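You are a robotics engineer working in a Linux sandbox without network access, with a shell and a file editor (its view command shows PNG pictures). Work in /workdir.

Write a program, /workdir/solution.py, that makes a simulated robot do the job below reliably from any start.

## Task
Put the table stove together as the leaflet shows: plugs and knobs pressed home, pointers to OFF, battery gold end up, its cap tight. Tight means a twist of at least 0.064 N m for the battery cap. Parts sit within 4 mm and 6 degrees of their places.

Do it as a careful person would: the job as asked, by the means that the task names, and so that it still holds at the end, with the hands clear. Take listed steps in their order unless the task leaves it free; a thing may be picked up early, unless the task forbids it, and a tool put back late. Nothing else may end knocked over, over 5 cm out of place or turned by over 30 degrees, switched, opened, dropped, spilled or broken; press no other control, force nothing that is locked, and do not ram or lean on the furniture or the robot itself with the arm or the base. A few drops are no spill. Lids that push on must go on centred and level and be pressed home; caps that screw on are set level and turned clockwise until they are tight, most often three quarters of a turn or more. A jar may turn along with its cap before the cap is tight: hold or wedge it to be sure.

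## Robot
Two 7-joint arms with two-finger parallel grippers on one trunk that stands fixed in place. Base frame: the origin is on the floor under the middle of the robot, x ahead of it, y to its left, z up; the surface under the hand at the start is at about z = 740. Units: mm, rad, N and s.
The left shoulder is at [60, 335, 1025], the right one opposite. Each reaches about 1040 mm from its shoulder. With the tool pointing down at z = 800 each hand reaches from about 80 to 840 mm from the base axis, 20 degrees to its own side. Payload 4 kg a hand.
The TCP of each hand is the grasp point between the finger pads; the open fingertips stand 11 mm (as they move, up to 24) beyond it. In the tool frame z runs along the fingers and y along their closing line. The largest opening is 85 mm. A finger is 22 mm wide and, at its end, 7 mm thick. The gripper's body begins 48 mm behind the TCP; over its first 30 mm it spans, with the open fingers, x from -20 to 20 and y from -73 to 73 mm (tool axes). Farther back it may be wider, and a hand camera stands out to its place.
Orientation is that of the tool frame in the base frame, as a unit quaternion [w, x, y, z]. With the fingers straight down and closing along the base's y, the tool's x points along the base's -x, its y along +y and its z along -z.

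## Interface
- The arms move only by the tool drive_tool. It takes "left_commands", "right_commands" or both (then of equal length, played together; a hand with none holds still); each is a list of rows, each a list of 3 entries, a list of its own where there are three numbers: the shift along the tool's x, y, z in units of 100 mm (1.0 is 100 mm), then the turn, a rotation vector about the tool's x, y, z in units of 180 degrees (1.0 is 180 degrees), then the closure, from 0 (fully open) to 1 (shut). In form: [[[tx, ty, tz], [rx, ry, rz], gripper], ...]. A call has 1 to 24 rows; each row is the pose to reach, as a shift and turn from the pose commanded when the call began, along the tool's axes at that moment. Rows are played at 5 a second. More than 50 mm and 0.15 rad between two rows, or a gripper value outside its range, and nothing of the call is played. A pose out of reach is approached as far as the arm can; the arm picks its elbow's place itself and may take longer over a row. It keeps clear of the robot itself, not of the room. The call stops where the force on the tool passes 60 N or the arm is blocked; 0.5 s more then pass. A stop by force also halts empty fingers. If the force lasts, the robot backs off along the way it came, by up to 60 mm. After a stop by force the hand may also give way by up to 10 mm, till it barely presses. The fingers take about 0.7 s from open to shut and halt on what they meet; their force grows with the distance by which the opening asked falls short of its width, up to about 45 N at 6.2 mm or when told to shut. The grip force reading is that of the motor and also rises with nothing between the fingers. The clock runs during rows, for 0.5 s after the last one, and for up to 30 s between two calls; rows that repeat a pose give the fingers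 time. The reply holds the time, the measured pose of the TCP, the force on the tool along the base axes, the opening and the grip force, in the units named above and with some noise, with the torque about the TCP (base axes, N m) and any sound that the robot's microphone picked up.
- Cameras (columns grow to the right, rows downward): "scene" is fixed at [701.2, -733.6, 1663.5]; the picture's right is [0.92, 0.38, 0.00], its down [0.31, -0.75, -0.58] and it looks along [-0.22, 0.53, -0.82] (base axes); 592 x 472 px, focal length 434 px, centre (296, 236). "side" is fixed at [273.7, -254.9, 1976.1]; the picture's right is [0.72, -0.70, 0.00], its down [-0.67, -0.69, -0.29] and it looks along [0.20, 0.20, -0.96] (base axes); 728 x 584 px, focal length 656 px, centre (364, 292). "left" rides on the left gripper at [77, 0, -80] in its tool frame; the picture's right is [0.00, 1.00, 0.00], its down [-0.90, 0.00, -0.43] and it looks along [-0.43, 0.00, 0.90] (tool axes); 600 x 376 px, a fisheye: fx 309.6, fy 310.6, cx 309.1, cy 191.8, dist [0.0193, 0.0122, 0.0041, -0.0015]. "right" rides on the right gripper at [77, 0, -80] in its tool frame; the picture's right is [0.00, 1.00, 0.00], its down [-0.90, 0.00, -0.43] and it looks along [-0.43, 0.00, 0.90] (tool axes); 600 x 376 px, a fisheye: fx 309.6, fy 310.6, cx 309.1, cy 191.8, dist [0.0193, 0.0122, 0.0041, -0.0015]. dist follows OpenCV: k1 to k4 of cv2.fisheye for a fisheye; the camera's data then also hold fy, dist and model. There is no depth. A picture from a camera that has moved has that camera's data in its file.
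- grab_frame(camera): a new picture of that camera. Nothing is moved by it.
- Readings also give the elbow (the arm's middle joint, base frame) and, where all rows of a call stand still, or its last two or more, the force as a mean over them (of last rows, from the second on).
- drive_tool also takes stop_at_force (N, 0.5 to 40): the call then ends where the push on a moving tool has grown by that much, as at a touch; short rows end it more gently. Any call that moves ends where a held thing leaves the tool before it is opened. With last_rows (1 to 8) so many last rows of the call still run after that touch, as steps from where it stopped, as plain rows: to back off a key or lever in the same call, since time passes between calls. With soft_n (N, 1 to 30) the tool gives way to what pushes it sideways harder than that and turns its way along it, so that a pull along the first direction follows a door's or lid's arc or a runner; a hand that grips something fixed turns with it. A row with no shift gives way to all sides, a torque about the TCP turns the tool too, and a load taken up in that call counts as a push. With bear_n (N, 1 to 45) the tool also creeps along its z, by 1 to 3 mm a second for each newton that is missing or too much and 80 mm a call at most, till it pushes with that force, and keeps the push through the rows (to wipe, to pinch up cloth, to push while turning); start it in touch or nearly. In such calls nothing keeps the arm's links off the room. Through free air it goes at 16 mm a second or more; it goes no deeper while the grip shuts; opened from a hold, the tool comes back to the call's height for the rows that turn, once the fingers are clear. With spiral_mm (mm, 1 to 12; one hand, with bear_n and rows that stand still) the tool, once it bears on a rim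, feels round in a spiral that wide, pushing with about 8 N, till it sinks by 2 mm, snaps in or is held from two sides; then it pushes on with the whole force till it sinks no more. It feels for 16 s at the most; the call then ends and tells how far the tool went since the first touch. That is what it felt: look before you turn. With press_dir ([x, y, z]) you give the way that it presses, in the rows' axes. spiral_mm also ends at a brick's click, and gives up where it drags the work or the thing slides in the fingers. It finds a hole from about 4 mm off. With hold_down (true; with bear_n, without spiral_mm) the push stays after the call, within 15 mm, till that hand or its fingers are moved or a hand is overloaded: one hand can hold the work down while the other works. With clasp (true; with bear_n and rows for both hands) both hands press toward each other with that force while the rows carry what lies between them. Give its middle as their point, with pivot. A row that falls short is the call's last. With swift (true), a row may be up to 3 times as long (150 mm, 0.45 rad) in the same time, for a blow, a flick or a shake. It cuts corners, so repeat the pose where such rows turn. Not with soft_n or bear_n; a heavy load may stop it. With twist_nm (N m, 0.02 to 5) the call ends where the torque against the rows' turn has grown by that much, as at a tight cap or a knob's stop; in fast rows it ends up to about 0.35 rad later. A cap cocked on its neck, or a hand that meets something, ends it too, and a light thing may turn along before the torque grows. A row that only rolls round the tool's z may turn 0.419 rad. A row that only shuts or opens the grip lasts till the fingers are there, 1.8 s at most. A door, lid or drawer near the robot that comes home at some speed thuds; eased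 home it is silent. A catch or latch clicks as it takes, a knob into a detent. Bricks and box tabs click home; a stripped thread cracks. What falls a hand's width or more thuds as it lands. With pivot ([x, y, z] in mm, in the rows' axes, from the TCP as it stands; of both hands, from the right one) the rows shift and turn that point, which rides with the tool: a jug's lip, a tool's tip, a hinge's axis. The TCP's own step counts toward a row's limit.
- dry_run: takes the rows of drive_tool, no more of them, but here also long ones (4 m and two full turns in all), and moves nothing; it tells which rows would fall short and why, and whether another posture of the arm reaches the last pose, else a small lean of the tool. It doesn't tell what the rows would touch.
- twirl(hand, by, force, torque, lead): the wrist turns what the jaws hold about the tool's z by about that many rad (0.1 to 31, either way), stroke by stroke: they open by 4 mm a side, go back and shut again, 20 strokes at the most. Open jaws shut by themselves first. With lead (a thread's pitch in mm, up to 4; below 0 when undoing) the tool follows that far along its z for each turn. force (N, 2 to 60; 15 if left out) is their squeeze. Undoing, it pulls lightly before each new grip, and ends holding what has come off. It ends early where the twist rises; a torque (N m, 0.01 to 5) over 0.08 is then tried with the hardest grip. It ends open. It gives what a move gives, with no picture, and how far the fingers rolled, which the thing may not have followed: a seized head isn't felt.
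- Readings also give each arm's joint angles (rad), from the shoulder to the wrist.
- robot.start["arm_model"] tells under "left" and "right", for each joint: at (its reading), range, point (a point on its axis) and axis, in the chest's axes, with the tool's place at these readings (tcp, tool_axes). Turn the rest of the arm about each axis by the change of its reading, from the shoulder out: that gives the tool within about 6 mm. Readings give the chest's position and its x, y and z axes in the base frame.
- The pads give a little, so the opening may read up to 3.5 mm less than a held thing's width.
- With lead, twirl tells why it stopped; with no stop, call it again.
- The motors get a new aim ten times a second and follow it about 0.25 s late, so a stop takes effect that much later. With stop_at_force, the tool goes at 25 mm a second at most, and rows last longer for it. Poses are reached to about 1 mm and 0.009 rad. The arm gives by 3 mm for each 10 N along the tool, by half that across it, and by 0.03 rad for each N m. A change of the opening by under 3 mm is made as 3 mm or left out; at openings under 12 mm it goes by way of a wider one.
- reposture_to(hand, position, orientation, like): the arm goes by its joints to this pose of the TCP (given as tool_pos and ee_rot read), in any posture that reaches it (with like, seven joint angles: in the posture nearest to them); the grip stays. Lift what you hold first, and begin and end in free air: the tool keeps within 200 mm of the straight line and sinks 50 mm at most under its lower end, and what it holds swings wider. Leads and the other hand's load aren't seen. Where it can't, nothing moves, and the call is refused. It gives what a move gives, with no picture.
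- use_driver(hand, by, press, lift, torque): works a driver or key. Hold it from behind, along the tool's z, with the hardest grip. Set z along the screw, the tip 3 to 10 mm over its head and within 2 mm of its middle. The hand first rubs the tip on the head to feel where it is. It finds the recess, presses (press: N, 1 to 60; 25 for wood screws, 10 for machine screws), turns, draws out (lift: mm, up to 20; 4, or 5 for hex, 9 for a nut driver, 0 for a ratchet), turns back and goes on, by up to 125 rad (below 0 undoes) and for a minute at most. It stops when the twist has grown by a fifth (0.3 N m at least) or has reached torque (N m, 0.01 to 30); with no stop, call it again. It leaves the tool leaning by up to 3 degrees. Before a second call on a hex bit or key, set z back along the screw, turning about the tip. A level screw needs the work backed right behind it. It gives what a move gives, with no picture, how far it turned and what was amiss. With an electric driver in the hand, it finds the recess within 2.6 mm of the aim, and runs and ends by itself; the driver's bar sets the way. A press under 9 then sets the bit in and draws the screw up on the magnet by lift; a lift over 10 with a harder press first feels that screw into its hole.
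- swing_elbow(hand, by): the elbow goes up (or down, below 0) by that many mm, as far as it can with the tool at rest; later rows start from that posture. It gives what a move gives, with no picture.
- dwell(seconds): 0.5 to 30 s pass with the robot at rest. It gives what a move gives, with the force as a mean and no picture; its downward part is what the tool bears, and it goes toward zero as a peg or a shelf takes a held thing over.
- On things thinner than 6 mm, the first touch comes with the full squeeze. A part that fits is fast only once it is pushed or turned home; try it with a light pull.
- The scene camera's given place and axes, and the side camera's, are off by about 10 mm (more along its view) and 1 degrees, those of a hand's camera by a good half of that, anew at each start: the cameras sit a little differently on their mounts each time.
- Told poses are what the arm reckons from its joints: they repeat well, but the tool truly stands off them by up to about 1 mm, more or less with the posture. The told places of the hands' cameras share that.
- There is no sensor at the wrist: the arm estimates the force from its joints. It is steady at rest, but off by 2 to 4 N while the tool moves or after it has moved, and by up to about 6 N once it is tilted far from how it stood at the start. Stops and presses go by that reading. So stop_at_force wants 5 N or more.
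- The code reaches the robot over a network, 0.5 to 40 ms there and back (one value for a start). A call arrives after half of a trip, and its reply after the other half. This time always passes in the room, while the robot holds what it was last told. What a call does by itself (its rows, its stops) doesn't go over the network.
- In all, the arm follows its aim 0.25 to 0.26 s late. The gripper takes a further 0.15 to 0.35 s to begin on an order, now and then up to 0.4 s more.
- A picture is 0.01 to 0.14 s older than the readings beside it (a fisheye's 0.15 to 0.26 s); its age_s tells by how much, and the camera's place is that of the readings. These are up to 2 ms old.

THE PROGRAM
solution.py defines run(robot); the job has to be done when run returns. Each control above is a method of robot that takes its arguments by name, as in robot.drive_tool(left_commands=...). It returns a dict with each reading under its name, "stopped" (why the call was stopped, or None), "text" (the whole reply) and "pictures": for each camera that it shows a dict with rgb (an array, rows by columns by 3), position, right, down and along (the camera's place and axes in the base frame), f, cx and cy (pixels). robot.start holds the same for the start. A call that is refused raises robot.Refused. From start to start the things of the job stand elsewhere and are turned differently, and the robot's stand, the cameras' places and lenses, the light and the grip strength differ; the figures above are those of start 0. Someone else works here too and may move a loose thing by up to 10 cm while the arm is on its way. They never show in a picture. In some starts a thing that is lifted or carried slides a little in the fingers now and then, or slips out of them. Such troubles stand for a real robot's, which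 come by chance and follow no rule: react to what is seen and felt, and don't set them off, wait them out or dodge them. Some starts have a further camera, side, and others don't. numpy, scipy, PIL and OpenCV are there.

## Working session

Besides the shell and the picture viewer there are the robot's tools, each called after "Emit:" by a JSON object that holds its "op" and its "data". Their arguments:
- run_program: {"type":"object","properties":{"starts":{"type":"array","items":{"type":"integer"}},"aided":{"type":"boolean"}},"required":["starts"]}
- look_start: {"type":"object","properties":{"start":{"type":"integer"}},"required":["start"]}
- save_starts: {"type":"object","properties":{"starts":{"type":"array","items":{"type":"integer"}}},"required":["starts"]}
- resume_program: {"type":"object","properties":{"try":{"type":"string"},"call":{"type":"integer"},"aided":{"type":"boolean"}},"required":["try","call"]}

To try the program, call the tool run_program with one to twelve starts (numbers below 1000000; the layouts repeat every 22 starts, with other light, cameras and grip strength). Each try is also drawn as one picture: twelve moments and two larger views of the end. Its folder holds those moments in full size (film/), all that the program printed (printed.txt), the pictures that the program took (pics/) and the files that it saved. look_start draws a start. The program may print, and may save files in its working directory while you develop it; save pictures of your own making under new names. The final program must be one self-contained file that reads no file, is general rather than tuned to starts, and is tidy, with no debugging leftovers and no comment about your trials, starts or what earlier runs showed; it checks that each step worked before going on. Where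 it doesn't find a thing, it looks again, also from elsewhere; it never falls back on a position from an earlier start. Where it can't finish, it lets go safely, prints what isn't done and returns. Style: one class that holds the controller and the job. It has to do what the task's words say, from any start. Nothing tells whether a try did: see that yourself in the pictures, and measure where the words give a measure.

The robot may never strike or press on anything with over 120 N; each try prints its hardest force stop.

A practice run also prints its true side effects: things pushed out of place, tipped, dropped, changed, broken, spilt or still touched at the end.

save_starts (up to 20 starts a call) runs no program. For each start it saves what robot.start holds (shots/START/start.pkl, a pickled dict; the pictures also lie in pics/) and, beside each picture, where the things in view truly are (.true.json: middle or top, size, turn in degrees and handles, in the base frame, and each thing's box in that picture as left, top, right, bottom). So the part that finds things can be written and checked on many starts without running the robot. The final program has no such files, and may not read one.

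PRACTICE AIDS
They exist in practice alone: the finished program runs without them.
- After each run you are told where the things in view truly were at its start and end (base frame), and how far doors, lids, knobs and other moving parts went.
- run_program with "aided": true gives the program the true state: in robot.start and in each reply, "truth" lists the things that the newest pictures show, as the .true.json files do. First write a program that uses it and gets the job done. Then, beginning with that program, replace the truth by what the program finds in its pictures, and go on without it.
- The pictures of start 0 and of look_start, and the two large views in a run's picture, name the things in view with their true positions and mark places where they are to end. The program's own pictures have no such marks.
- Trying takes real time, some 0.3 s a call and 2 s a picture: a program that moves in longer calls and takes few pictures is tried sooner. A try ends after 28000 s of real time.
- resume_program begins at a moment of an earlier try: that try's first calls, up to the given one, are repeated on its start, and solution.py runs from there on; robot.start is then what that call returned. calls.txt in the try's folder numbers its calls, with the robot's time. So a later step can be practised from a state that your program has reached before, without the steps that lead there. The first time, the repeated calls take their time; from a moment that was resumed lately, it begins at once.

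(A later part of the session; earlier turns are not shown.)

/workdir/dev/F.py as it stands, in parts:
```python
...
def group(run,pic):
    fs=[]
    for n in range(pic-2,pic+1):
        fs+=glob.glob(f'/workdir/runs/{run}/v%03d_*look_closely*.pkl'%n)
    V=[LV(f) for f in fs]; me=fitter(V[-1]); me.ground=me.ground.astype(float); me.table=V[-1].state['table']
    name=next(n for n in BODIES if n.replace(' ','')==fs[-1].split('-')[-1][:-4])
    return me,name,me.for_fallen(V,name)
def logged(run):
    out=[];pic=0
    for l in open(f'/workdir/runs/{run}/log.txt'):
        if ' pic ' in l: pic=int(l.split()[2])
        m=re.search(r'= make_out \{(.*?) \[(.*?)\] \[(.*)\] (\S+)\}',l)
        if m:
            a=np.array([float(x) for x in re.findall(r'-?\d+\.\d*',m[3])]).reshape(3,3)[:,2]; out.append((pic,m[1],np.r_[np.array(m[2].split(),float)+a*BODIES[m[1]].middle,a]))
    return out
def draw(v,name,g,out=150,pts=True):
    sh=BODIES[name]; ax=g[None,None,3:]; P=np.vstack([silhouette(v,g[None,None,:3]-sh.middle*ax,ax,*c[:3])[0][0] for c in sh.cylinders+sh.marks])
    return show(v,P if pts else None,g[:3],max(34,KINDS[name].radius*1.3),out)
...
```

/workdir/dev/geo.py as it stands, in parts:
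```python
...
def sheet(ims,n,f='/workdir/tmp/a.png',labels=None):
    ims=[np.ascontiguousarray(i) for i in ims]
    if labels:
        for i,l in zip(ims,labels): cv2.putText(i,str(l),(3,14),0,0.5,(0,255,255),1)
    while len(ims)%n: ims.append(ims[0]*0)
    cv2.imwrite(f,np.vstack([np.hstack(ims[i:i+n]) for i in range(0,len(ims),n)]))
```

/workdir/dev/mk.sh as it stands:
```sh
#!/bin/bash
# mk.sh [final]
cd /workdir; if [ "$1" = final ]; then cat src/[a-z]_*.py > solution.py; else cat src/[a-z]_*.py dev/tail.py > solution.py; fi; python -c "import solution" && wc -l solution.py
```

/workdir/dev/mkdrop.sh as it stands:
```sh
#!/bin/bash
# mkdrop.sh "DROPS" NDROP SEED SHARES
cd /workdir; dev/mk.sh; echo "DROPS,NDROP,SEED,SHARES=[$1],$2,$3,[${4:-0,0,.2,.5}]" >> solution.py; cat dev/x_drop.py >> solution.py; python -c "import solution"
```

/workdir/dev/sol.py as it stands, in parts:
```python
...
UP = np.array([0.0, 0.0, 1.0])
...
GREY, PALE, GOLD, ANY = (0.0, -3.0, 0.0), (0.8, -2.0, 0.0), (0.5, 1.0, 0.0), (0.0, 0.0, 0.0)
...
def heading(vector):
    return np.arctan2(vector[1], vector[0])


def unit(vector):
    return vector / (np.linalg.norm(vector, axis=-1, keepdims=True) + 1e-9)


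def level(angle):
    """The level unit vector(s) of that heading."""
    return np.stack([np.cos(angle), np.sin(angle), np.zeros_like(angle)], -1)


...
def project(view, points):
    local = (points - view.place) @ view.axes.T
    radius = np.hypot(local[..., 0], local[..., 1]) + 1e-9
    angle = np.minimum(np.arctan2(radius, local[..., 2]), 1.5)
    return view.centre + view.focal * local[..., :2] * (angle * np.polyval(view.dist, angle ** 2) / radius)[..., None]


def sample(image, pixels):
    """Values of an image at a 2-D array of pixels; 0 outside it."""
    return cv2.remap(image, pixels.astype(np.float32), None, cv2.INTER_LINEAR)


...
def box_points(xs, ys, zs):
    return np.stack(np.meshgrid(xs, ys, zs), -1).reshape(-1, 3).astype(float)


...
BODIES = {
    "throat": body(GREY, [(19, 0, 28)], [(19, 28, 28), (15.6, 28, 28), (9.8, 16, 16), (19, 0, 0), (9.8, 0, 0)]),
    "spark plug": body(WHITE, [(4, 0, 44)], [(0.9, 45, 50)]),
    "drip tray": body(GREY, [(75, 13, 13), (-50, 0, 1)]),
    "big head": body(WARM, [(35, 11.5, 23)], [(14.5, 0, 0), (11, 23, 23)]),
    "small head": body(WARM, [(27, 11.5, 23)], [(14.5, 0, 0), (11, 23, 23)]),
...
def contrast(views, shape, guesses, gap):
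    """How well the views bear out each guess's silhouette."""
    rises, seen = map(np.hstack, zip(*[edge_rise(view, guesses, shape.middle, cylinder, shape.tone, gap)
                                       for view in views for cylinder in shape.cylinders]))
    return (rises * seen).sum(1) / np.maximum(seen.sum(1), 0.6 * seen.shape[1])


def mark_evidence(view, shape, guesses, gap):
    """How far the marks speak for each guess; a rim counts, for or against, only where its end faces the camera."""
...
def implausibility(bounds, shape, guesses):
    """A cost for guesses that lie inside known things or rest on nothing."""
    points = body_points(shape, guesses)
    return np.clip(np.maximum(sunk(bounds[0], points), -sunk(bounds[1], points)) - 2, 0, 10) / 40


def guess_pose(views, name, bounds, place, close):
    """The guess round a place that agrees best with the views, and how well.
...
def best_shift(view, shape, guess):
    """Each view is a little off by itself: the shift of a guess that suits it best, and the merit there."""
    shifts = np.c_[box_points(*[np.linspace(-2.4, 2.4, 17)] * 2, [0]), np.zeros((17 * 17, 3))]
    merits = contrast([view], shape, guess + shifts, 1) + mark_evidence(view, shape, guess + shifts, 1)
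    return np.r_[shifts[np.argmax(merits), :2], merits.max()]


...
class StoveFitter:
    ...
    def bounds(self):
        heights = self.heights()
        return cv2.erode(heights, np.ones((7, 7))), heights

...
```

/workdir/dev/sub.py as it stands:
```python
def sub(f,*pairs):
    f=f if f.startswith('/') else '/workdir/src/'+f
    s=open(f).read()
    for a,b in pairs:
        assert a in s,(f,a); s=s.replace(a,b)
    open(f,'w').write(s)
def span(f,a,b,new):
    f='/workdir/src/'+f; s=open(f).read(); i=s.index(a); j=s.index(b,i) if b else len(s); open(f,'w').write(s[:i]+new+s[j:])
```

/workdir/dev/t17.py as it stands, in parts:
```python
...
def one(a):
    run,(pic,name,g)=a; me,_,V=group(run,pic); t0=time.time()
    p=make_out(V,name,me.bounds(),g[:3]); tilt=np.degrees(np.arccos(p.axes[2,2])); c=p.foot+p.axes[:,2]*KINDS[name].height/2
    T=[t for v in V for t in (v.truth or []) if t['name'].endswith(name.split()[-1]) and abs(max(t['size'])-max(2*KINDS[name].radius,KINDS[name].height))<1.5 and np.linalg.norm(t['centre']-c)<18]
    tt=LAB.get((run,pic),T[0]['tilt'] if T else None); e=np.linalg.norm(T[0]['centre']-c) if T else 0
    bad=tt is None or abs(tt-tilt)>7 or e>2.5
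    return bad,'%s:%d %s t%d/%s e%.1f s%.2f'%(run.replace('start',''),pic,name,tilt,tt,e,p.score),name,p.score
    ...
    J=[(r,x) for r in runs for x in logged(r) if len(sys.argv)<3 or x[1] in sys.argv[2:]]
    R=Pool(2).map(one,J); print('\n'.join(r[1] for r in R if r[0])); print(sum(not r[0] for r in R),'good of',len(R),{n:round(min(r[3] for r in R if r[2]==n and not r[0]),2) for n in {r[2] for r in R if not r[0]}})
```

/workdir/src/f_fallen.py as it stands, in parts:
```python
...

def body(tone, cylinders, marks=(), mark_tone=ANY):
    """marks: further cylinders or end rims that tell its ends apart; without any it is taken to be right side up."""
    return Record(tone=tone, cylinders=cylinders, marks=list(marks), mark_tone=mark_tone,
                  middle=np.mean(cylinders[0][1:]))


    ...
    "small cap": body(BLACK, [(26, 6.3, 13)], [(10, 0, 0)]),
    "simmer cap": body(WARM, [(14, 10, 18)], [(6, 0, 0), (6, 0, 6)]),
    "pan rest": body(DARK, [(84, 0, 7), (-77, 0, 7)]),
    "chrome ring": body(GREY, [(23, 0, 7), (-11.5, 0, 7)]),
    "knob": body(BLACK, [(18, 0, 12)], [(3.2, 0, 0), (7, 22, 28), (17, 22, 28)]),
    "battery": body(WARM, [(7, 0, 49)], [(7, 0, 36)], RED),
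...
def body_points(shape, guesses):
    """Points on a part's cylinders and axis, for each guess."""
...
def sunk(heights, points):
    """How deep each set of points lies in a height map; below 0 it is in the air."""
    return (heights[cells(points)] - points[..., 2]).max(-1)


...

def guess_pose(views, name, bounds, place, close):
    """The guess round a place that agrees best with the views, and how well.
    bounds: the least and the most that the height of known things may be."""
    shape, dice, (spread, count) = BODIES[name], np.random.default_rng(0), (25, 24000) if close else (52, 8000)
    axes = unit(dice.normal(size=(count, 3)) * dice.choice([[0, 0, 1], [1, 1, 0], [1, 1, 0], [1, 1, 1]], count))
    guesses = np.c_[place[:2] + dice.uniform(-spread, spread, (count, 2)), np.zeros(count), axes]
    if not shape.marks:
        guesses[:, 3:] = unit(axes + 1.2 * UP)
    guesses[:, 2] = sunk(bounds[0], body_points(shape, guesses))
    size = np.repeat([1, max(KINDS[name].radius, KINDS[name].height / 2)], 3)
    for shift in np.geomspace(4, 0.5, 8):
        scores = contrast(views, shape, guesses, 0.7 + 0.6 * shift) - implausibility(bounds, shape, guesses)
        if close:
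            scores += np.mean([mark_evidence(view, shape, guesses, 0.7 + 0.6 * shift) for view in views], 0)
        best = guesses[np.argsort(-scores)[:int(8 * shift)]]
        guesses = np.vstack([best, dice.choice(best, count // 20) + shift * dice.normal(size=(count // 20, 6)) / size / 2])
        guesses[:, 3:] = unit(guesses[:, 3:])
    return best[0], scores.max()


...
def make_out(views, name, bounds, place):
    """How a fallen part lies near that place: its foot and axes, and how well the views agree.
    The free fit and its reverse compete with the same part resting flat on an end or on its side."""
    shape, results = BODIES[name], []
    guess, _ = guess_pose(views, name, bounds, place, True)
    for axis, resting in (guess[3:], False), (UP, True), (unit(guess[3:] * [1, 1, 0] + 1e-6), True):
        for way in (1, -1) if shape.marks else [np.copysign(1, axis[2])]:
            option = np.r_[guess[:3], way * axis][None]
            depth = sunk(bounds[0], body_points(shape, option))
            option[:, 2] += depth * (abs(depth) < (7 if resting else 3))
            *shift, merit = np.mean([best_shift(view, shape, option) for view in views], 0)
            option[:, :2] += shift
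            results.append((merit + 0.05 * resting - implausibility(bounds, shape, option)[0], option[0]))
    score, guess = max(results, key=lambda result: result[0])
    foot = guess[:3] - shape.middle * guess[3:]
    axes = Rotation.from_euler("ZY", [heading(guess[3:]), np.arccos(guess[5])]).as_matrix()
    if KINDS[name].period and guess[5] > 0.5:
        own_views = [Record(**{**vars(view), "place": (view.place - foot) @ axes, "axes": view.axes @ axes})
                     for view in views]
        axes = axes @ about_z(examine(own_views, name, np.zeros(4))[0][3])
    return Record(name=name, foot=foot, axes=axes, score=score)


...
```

View /workdir/tmp/a.png

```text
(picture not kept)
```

```bash
cd /workdir/dev; cat > /tmp/q.py <<'E'
from F import *
for run,p in (('023_start2',135),('023_start6',86)):
    me,name,V=group(run,p); g=next(x[2] for x in logged(run) if x[0]==p)
    print(g,[t.pose for t in me.things if t.name=='throat'],[(t['centre'],t['tilt']) for t in V[-1].truth if 'throat' in t['name']])
    print([sample(v.free,project(v,g[None,None,:3])) for v in V])
    print(guess_pose(V,name,me.bounds(),g[:3],True))
run='023_start6'; me,name,V=group(run,52); g=next(x[2] for x in logged(run) if x[0]==52); sh=BODIES[name]
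h,s=guess_pose(V,name,me.bounds(),g[:3],True); print(g,h,s)
for o in g,h: print([(best_shift(v,sh,o[None]),contrast([v],sh,o[None],1),mark_evidence(v,sh,o[None],1)) for v in V],implausibility(me.bounds(),sh,o[None]))
E
PYTHONPATH=. python /tmp/q.py
```

```text
Traceback (most recent call last):
  File "/tmp/q.py", line 1, in <module>
    from F import *
  File "/workdir/dev/F.py", line 1, in <module>
    from T import *
  File "/workdir/dev/T.py", line 4, in <module>
    from sol import *
  File "/workdir/dev/sol.py", line 11, in <module>
    import cv2
ModuleNotFoundError: No module named 'cv2'
```

```bash
cd /workdir/dev; cp /tmp/q.py q.py; python q.py
```

```text
[ 765.64 -182.39  754.      0.      0.     -1.  ] [array([ 764.83, -181.97,  740.  ,    0.  ])] [([1085.0, -184.0, 758.0], 90), ([765.0, -182.0, 754.0], 0)]
[array([[0.]], dtype=float32), array([[0.]], dtype=float32), array([[0.]], dtype=float32)]
(array([ 769.39, -181.86,  789.77,    0.84,   -0.48,   -0.28]), np.float64(0.09357162485972056))
[705.36 -92.35 754.75   0.     0.    -1.  ] [array([705.6 , -92.13, 740.  ,   0.  ])] [([838.0, 107.0, 759.0], 90), ([706.0, -93.0, 754.0], 0)]
[array([[0.]], dtype=float32), array([[0.]], dtype=float32), array([[0.]], dtype=float32)]
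(array([695.7 , -82.86, 787.65,  -0.98,   0.18,   0.08]), np.float64(0.1511819870418017))
[830.64  40.74 754.     0.     0.     1.  ] [830.19  40.39 752.72   0.56   0.44  -0.7 ] 1.0004872768700581
[(array([-1.2,  0. ,  0.9]), array([0.91]), array([-0.03])), (array([-0.6 ,  0.3 ,  0.82]), array([0.92]), array([-0.1])), (array([-0.3, -2.1,  0.9]), array([0.91]), array([-0.06]))] [0.]
[(array([ 0.  , -0.6 ,  1.02]), array([0.91]), array([0.09])), (array([0.  , 0.  , 1.03]), array([0.91]), array([0.12])), (array([0.  , 0.  , 0.97]), array([0.91]), array([0.06]))] [0.]
```

```bash
cd /workdir/dev; cat sub.py | head -20; grep -h "REST" ../runs/020*/log.txt ../runs/020*/printed.txt 2>/dev/null | grep -i simmer | cut -c1-200; cat > q.py <<'E'
from F import *
run='023_start1'; me,name,V=group(run,29); g=next(x[2] for x in logged(run) if x[0]==29); sh=BODIES[name]
h,s=guess_pose(V,name,me.bounds(),g[:3],True); print(g,h,s)
for o in g,h: print([(best_shift(v,sh,o[None]),contrast([v],sh,o[None],1),mark_evidence(v,sh,o[None],1)) for v in V],implausibility(me.bounds(),sh,o[None]))
# lying family
X=box_points(np.arange(-20,20,1.5)+g[0],np.arange(-20,20,1.5)+g[1],[758]); best=[]
for a in np.arange(0,6.28,.1):
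    Gs=np.c_[X,np.tile(unit(level(a)-.12*UP),(len(X),1))]; sc=contrast(V,sh,Gs,1.3)+np.mean([mark_evidence(v,sh,Gs,1.3) for v in V],0); best.append((sc.max(),Gs[sc.argmax()]))
s,k=max(best,key=lambda b:b[0]); print(s,k,implausibility(me.bounds(),sh,k[None]))
ims=[draw(v,name,o,220) for o in (h,k) for v in V]
for run,p in ('023_start4',96),('023_start4',66):
    me,name,V=group(run,p); g=next(x[2] for x in logged(run) if x[0]==p); ims+=[draw(v,name,g,220,False) for v in V]
sheet(ims,6)
E
python q.py
```

```text
def sub(f,*pairs):
    f=f if f.startswith('/') else '/workdir/src/'+f
    s=open(f).read()
    for a,b in pairs:
        assert a in s,(f,a); s=s.replace(a,b)
    open(f,'w').write(s)
def span(f,a,b,new):
    f='/workdir/src/'+f; s=open(f).read(); i=s.index(a); j=s.index(b,i) if b else len(s); open(f,'w').write(s[:i]+new+s[j:])
 117.4 REST battery cap [{'name': 'simmer cap', 'centre': [819.0, -253.0, 749.0], 'size': [28.0, 28.0, 18.0], 'yaw': -13.0, 'tilt': 0, 'foot_top_z': [740.0, 758.0]}]
 174.4 REST simmer cap [{'name': 'simmer cap', 'centre': [883.0, -292.0, 749.0], 'size': [28.0, 28.0, 18.0], 'yaw': 112.0, 'tilt': 180, 'foot_top_z': [740.0, 758.0]}]
 110.9 REST battery cap [{'name': 'simmer cap', 'centre': [802.0, -27.0, 749.0], 'size': [28.0, 28.0, 18.0], 'yaw': 84.0, 'tilt': 0, 'foot_top_z': [740.0, 758.0]}]
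 169.2 REST simmer cap [{'name': 'simmer cap', 'centre': [761.0, 23.0, 749.0], 'size': [28.0, 28.0, 18.0], 'yaw': 63.0, 'tilt': 0, 'foot_top_z': [740.0, 758.0]}]
 113.6 REST battery cap [{'name': 'simmer cap', 'centre': [746.0, -133.0, 749.0], 'size': [28.0, 28.0, 18.0], 'yaw': -53.0, 'tilt': 0, 'foot_top_z': [740.0, 758.0]}]
 172.3 REST simmer cap [{'name': 'simmer cap', 'centre': [800.0, -128.0, 754.0], 'size': [28.0, 28.0, 18.0], 'yaw': -69.0, 'tilt': 90, 'foot_top_z': [736.0, 772.0]}]
[378.55 116.43 749.48  -0.11   0.17   0.98] [378.48 116.54 747.1   -0.16   0.06   0.99] 0.7090080612636259
[(array([0.3 , 0.  , 0.89]), array([0.83]), array([0.03])), (array([0.6 , 1.2 , 0.79]), array([0.51]), array([0.1])), (array([ 2.1 , -2.1 ,  0.53]), array([0.36]), array([-0.07]))] [0.]
[(array([0.  , 0.  , 0.95]), array([0.84]), array([0.11])), (array([0.6 , 1.2 , 0.69]), array([0.59]), array([0.09])), (array([ 1.2 , -1.2 ,  0.61]), array([0.51]), array([0.08]))] [0.]
0.5132359417088994 [384.05 120.43 758.    -0.79  -0.61  -0.12] [0.]
```

View /workdir/tmp/a.png

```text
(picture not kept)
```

```bash
cd /workdir/dev; cat > q.py <<'E'
from sub import *
sub('f_fallen.py',('[(3.2, 0, 0), (7, 22, 28), (17, 22, 28)]','[(3.2, 0, 0), (18, 0, 0), (18, 12, 12), (6, 22, 28)]'),
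('[(6, 0, 0), (6, 0, 6)]','[(5, 0, 0), (14, 10, 10), (14, 18, 18)]'),('merit + 0.05 * resting','merit + 0.08 * resting'))
E
python q.py
cat > lab.txt <<'E'
{('023_start1',29):127,('023_start2',138):180,('023_start6',89):180,('023_start4',130):180,('023_start5',103):180,('023_start6',126):180,
('023_start0',79):90,('023_start0',82):90,('023_start0',85):90,('023_start0',88):90,('023_start1',72):90,('023_start1',75):90,('023_start1',78):90,('023_start1',81):90}
E
sed -i 's/bad=tt is None or/bad=p.score>.5 if tt is None else/' t17.py; sed -i 's/if r\[2\]==n and not r\[0\])/if r[2]==n and not r[0] and r[3]>.5)/' t17.py
OMP_NUM_THREADS=1 python t17.py 023 knob "simmer cap" "spark plug"
```

```text
023_0:29 spark plug t89/0 e12.4 s0.51
023_0:44 spark plug t163/0 e14.8 s0.55
023_0:59 spark plug t165/0 e15.1 s0.55
023_1:29 knob t0/127 e0.0 s0.81
023_4:66 simmer cap t138/42 e9.2 s0.90
023_4:81 simmer cap t146/42 e7.1 s0.99
023_4:96 simmer cap t180/42 e7.1 s0.92
023_4:150 spark plug t89/None e0.0 s0.56
23 good of 31 {'spark plug': np.float64(0.64), 'simmer cap': np.float64(1.16), 'knob': np.float64(1.13)}
```

```bash
cd /workdir/dev; cat > q.py <<'E'
from F import *
ims=[]
for run,p,t,z in ('023_start1',29,127,(756,765)),('023_start4',96,42,(750,756)),('023_start4',66,42,(750,756)):
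    me,name,V=group(run,p); g=next(x[2] for x in logged(run) if x[0]==p); sh=BODIES[name]; t=np.radians(t)
    h,s=guess_pose(V,name,me.bounds(),g[:3],True); print(g,h,s)
    X=box_points(np.arange(-10,10,1.)+g[0],np.arange(-10,10,1.)+g[1],np.arange(*z,1.5)); best=[]
    for a in np.arange(0,6.28,.1):
        Gs=np.c_[X,np.tile(level(a)*np.sin(t)+np.cos(t)*UP,(len(X),1))]; sc=contrast(V,sh,Gs,1.3)+np.mean([mark_evidence(v,sh,Gs,1.3) for v in V],0); best.append((sc.max(),Gs[sc.argmax()]))
    s,k=max(best,key=lambda b:b[0]); print(s,k,implausibility(me.bounds(),sh,k[None]))
    for o in h,k: print(np.array([np.r_[best_shift(v,sh,o[None]),contrast([v],sh,o[None],1),mark_evidence(v,sh,o[None],1)] for v in V]).ravel())
    ims+=[draw(v,name,o,220) for o in (h,k) for v in V]
sheet(ims,6)
E
python q.py
```

```text
[378.55 116.43 749.48  -0.11   0.17   0.98] [378.45 115.76 746.79  -0.18  -0.     0.98] 0.7609945653227604
0.8212439717998192 [374.55 116.43 762.     0.44  -0.66  -0.6 ] [0.05]
[ 0.    0.    0.9   0.8   0.1   0.3   0.3   0.72  0.6   0.12  0.6  -1.8   0.79  0.6   0.16]
[-1.8  -0.6   0.94  0.67  0.25  0.3   0.    0.79  0.59  0.19 -0.6   0.    0.68  0.36  0.26]
[655.91 100.19 754.66   0.02  -0.62   0.78] [656.43 100.07 751.51   0.04   0.58  -0.81] 0.9426891014608779
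0.941675784692873 [655.91 100.19 754.5    0.06  -0.67   0.74] [0.]
[0.   0.   1.12 0.84 0.28 0.   0.3  0.52 0.45 0.07 1.2  1.5  1.07 0.8  0.24]
[ 1.8   0.9   1.02  0.81  0.17  0.3   0.9   0.49  0.39  0.09  0.   -2.1   1.12  0.81  0.27]
[654.75  98.07 755.16  -0.15  -0.47   0.87] [654.55  97.5  753.44   0.07   0.66  -0.75] 0.9170718721316417
0.9121662539729128 [654.75  97.07 753.    -0.08  -0.66   0.74] [0.]
[0.6  0.   1.05 0.82 0.2  2.1  0.3  0.72 0.61 0.09 0.   0.   0.96 0.77 0.19]
[ 0.6   0.3   1.02  0.82  0.15  1.8   0.6   0.68  0.56  0.04 -0.3   0.6   1.02  0.74  0.23]
```

View /workdir/tmp/a.png

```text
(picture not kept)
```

```bash
cd /workdir/dev; cat > q.py <<'E'
from sub import *
sub('f_fallen.py',('''mark_tone=ANY):
    """marks: further cylinders or end rims that tell its ends apart; without any it is taken to be right side up."""
''','''mark_tone=ANY, leans=()):
    """marks: further cylinders or end rims that tell its ends apart; without any it is taken to be right side up.
    leans: tilts at which it can rest, other than on an end or on its side."""
'''),
('middle=np.mean(cylinders[0][1:]))','middle=np.mean(cylinders[0][1:]), rests=[0, np.pi, np.pi / 2, *leans] if marks else [0])'),
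('(18, 12, 12), (6, 22, 28)]','(18, 12, 12), (6, 22, 28)], leans=[2.2]'),
('(14, 10, 10), (14, 18, 18)]','(14, 10, 10), (14, 18, 18)], leans=[0.75]'),
('place, close):\n    """The guess round a place that agrees best with the views, and how well.',
 'place, close, tilt=None):\n    """The guess round a place, resting at that tilt if one is given, that agrees best with the views, and how well.'),
('''    shape, dice, (spread, count) = BODIES[name], np.random.default_rng(0), (25, 24000) if close else (52, 8000)
''','''    shape, dice = BODIES[name], np.random.default_rng(0)
    spread, count = 25 if close else 52, 24000 if close and tilt is None else 8000
'''),
('''        scores = contrast(views, shape, guesses, 0.7 + 0.6 * shift) -''','''        if tilt is not None:
            guesses[:, 3:] = np.sin(tilt) * level(heading(guesses[:, 3:].T)) + np.cos(tilt) * UP
            guesses[:, 2] += sunk(bounds[0], body_points(shape, guesses))
        scores = contrast(views, shape, guesses, 0.7 + 0.6 * shift) -'''))
span('f_fallen.py','    The free fit and its reverse compete','    score, guess = max(results','''    A free fit competes with the ways in which the part can rest, and a level or free one with its reverse."""
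    shape, results = BODIES[name], []
    for tilt in None, *shape.rests:
        guess, _ = guess_pose(views, name, bounds, place, True, tilt)
        for way in [np.sign(guess[5])] if not shape.marks else (1, -1) if tilt in (None, np.pi / 2) else [1]:
            option = np.r_[guess[:3], way * guess[3:]][None]
            *shift, merit = np.mean([best_shift(view, shape, option) for view in views], 0)
            option[:, :2] += shift
            results.append((merit - 0.1 * (tilt is None) - implausibility(bounds, shape, option)[0], option[0]))
''')
E
python q.py;  time OMP_NUM_THREADS=1 python t17.py 023
```

```text
023_0:29 spark plug t90/0 e12.8 s0.40
023_0:44 spark plug t180/0 e15.0 s0.47
023_0:59 spark plug t179/0 e15.0 s0.49
023_1:136 battery t180/180 e9.1 s0.71
75 good of 79 {'throat': np.float64(1.08), 'pan rest': np.float64(0.88), 'knob': np.float64(0.83), 'simmer cap': np.float64(0.86), 'big cap': np.float64(0.81), 'small cap': np.float64(0.85), 'drip tray': np.float64(0.81), 'battery cap': np.float64(0.8), 'battery': np.float64(0.87), 'big head': np.float64(0.82), 'spark plug': np.float64(0.57), 'small head': np.float64(0.81)}
real	3m48.290s
user	6m18.475s
sys	0m12.027s
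```

```bash
cd /workdir/dev; cat > q.py <<'E'
from F import *
run,p='023_start1',136
me,name,V=group(run,p); g=next(x[2] for x in logged(run) if x[0]==p); sh=BODIES[name]
print(g,[t for t in V[0].truth if t['name']=='battery']); ims=[]
for t in None,np.pi:
    h,s=guess_pose(V,name,me.bounds(),g[:3],True,t); print(h,s); ims+=[draw(v,name,h,200) for v in V]
sheet(ims,6)
E
python q.py
```

```text
[ 430.21 -580.33  773.05    0.      0.     -1.  ] []
[ 430.3  -580.55  773.33    0.01    0.02   -1.  ] 0.7926584967513143
[ 430.43 -580.64  764.5    -0.      0.     -1.  ] 0.555154322722496
```

View /workdir/tmp/a.png

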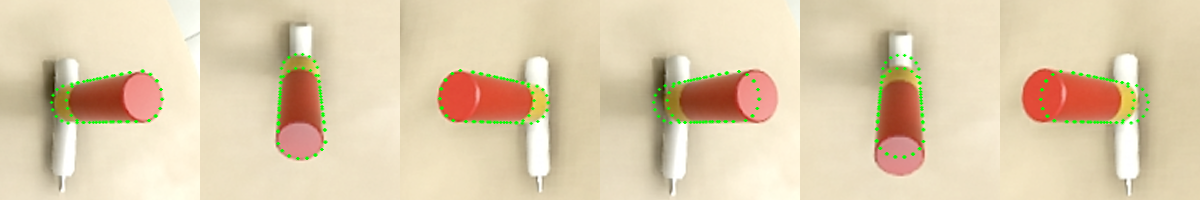

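```bash
cd /workdir; cp -r src bak/src_024; dev/mkdrop.sh "0,1,2,3,2,3,4,6,7,8,9,10,12,15,17,18" 5 3; cat dev/sumdrop.py
```

```text
1691 solution.py
import sys,re
for d in sys.argv[1:]:
    print('==',d); row=''; pic=0
    for l in open(d+'/log.txt'):
        l=re.sub(' +',' ',l.strip()); t=l.split(' ',1)[-1]
        if t.startswith('pic '): pic=t.split()[1]
        if t.startswith('DROP'): row=t[5:].upper()+' @'+l.split()[0].split('.')[0]
        m=re.match(r'= make_out \{.*? \[(.*?)\] \[(.*)\] (\S+)\}',t)
        if m:
            import math
            f=[round(float(x)) for x in m[1].split()]; a=[float(x) for x in re.findall(r'-?\d+\.\d*',m[2])]
            row+=' | p%s(%d,%d,%d)t%d s%s'%(pic,*f,math.degrees(math.acos(a[8])),m[3][1:] if m[3][0]=='0' else m[3])
        m=re.match(r'= plan_rescue \{(\S+) (\S+) \[.*?\] \[(.*?)\] \[.*?\] \{\((\S+).*(True|False)',t)
        if m: row+=' %s c%s p%s%s'%(m[2][0].upper(),m[1][:-1],m[4],' H' if m[5]=='True' else '')
        if t.startswith('< hand_over') and 'False' in t: row+=' NOHAND'
        if 'out of reach' in t and t[0]=='.': row+=' REACH'
        if 'heard' in t and row: row+=' <thud>'
        if t.startswith('!!'): row+=' !!'+t.split('Error(')[-1][1:55]
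        if t.startswith('skip'): print(t)
        if t.startswith('RESULT'): print(row,'=>','OK' if ' True ' in t else 'FAIL',t[t.rfind('[('):][:36] if '[(' in t else ''); row=''
```

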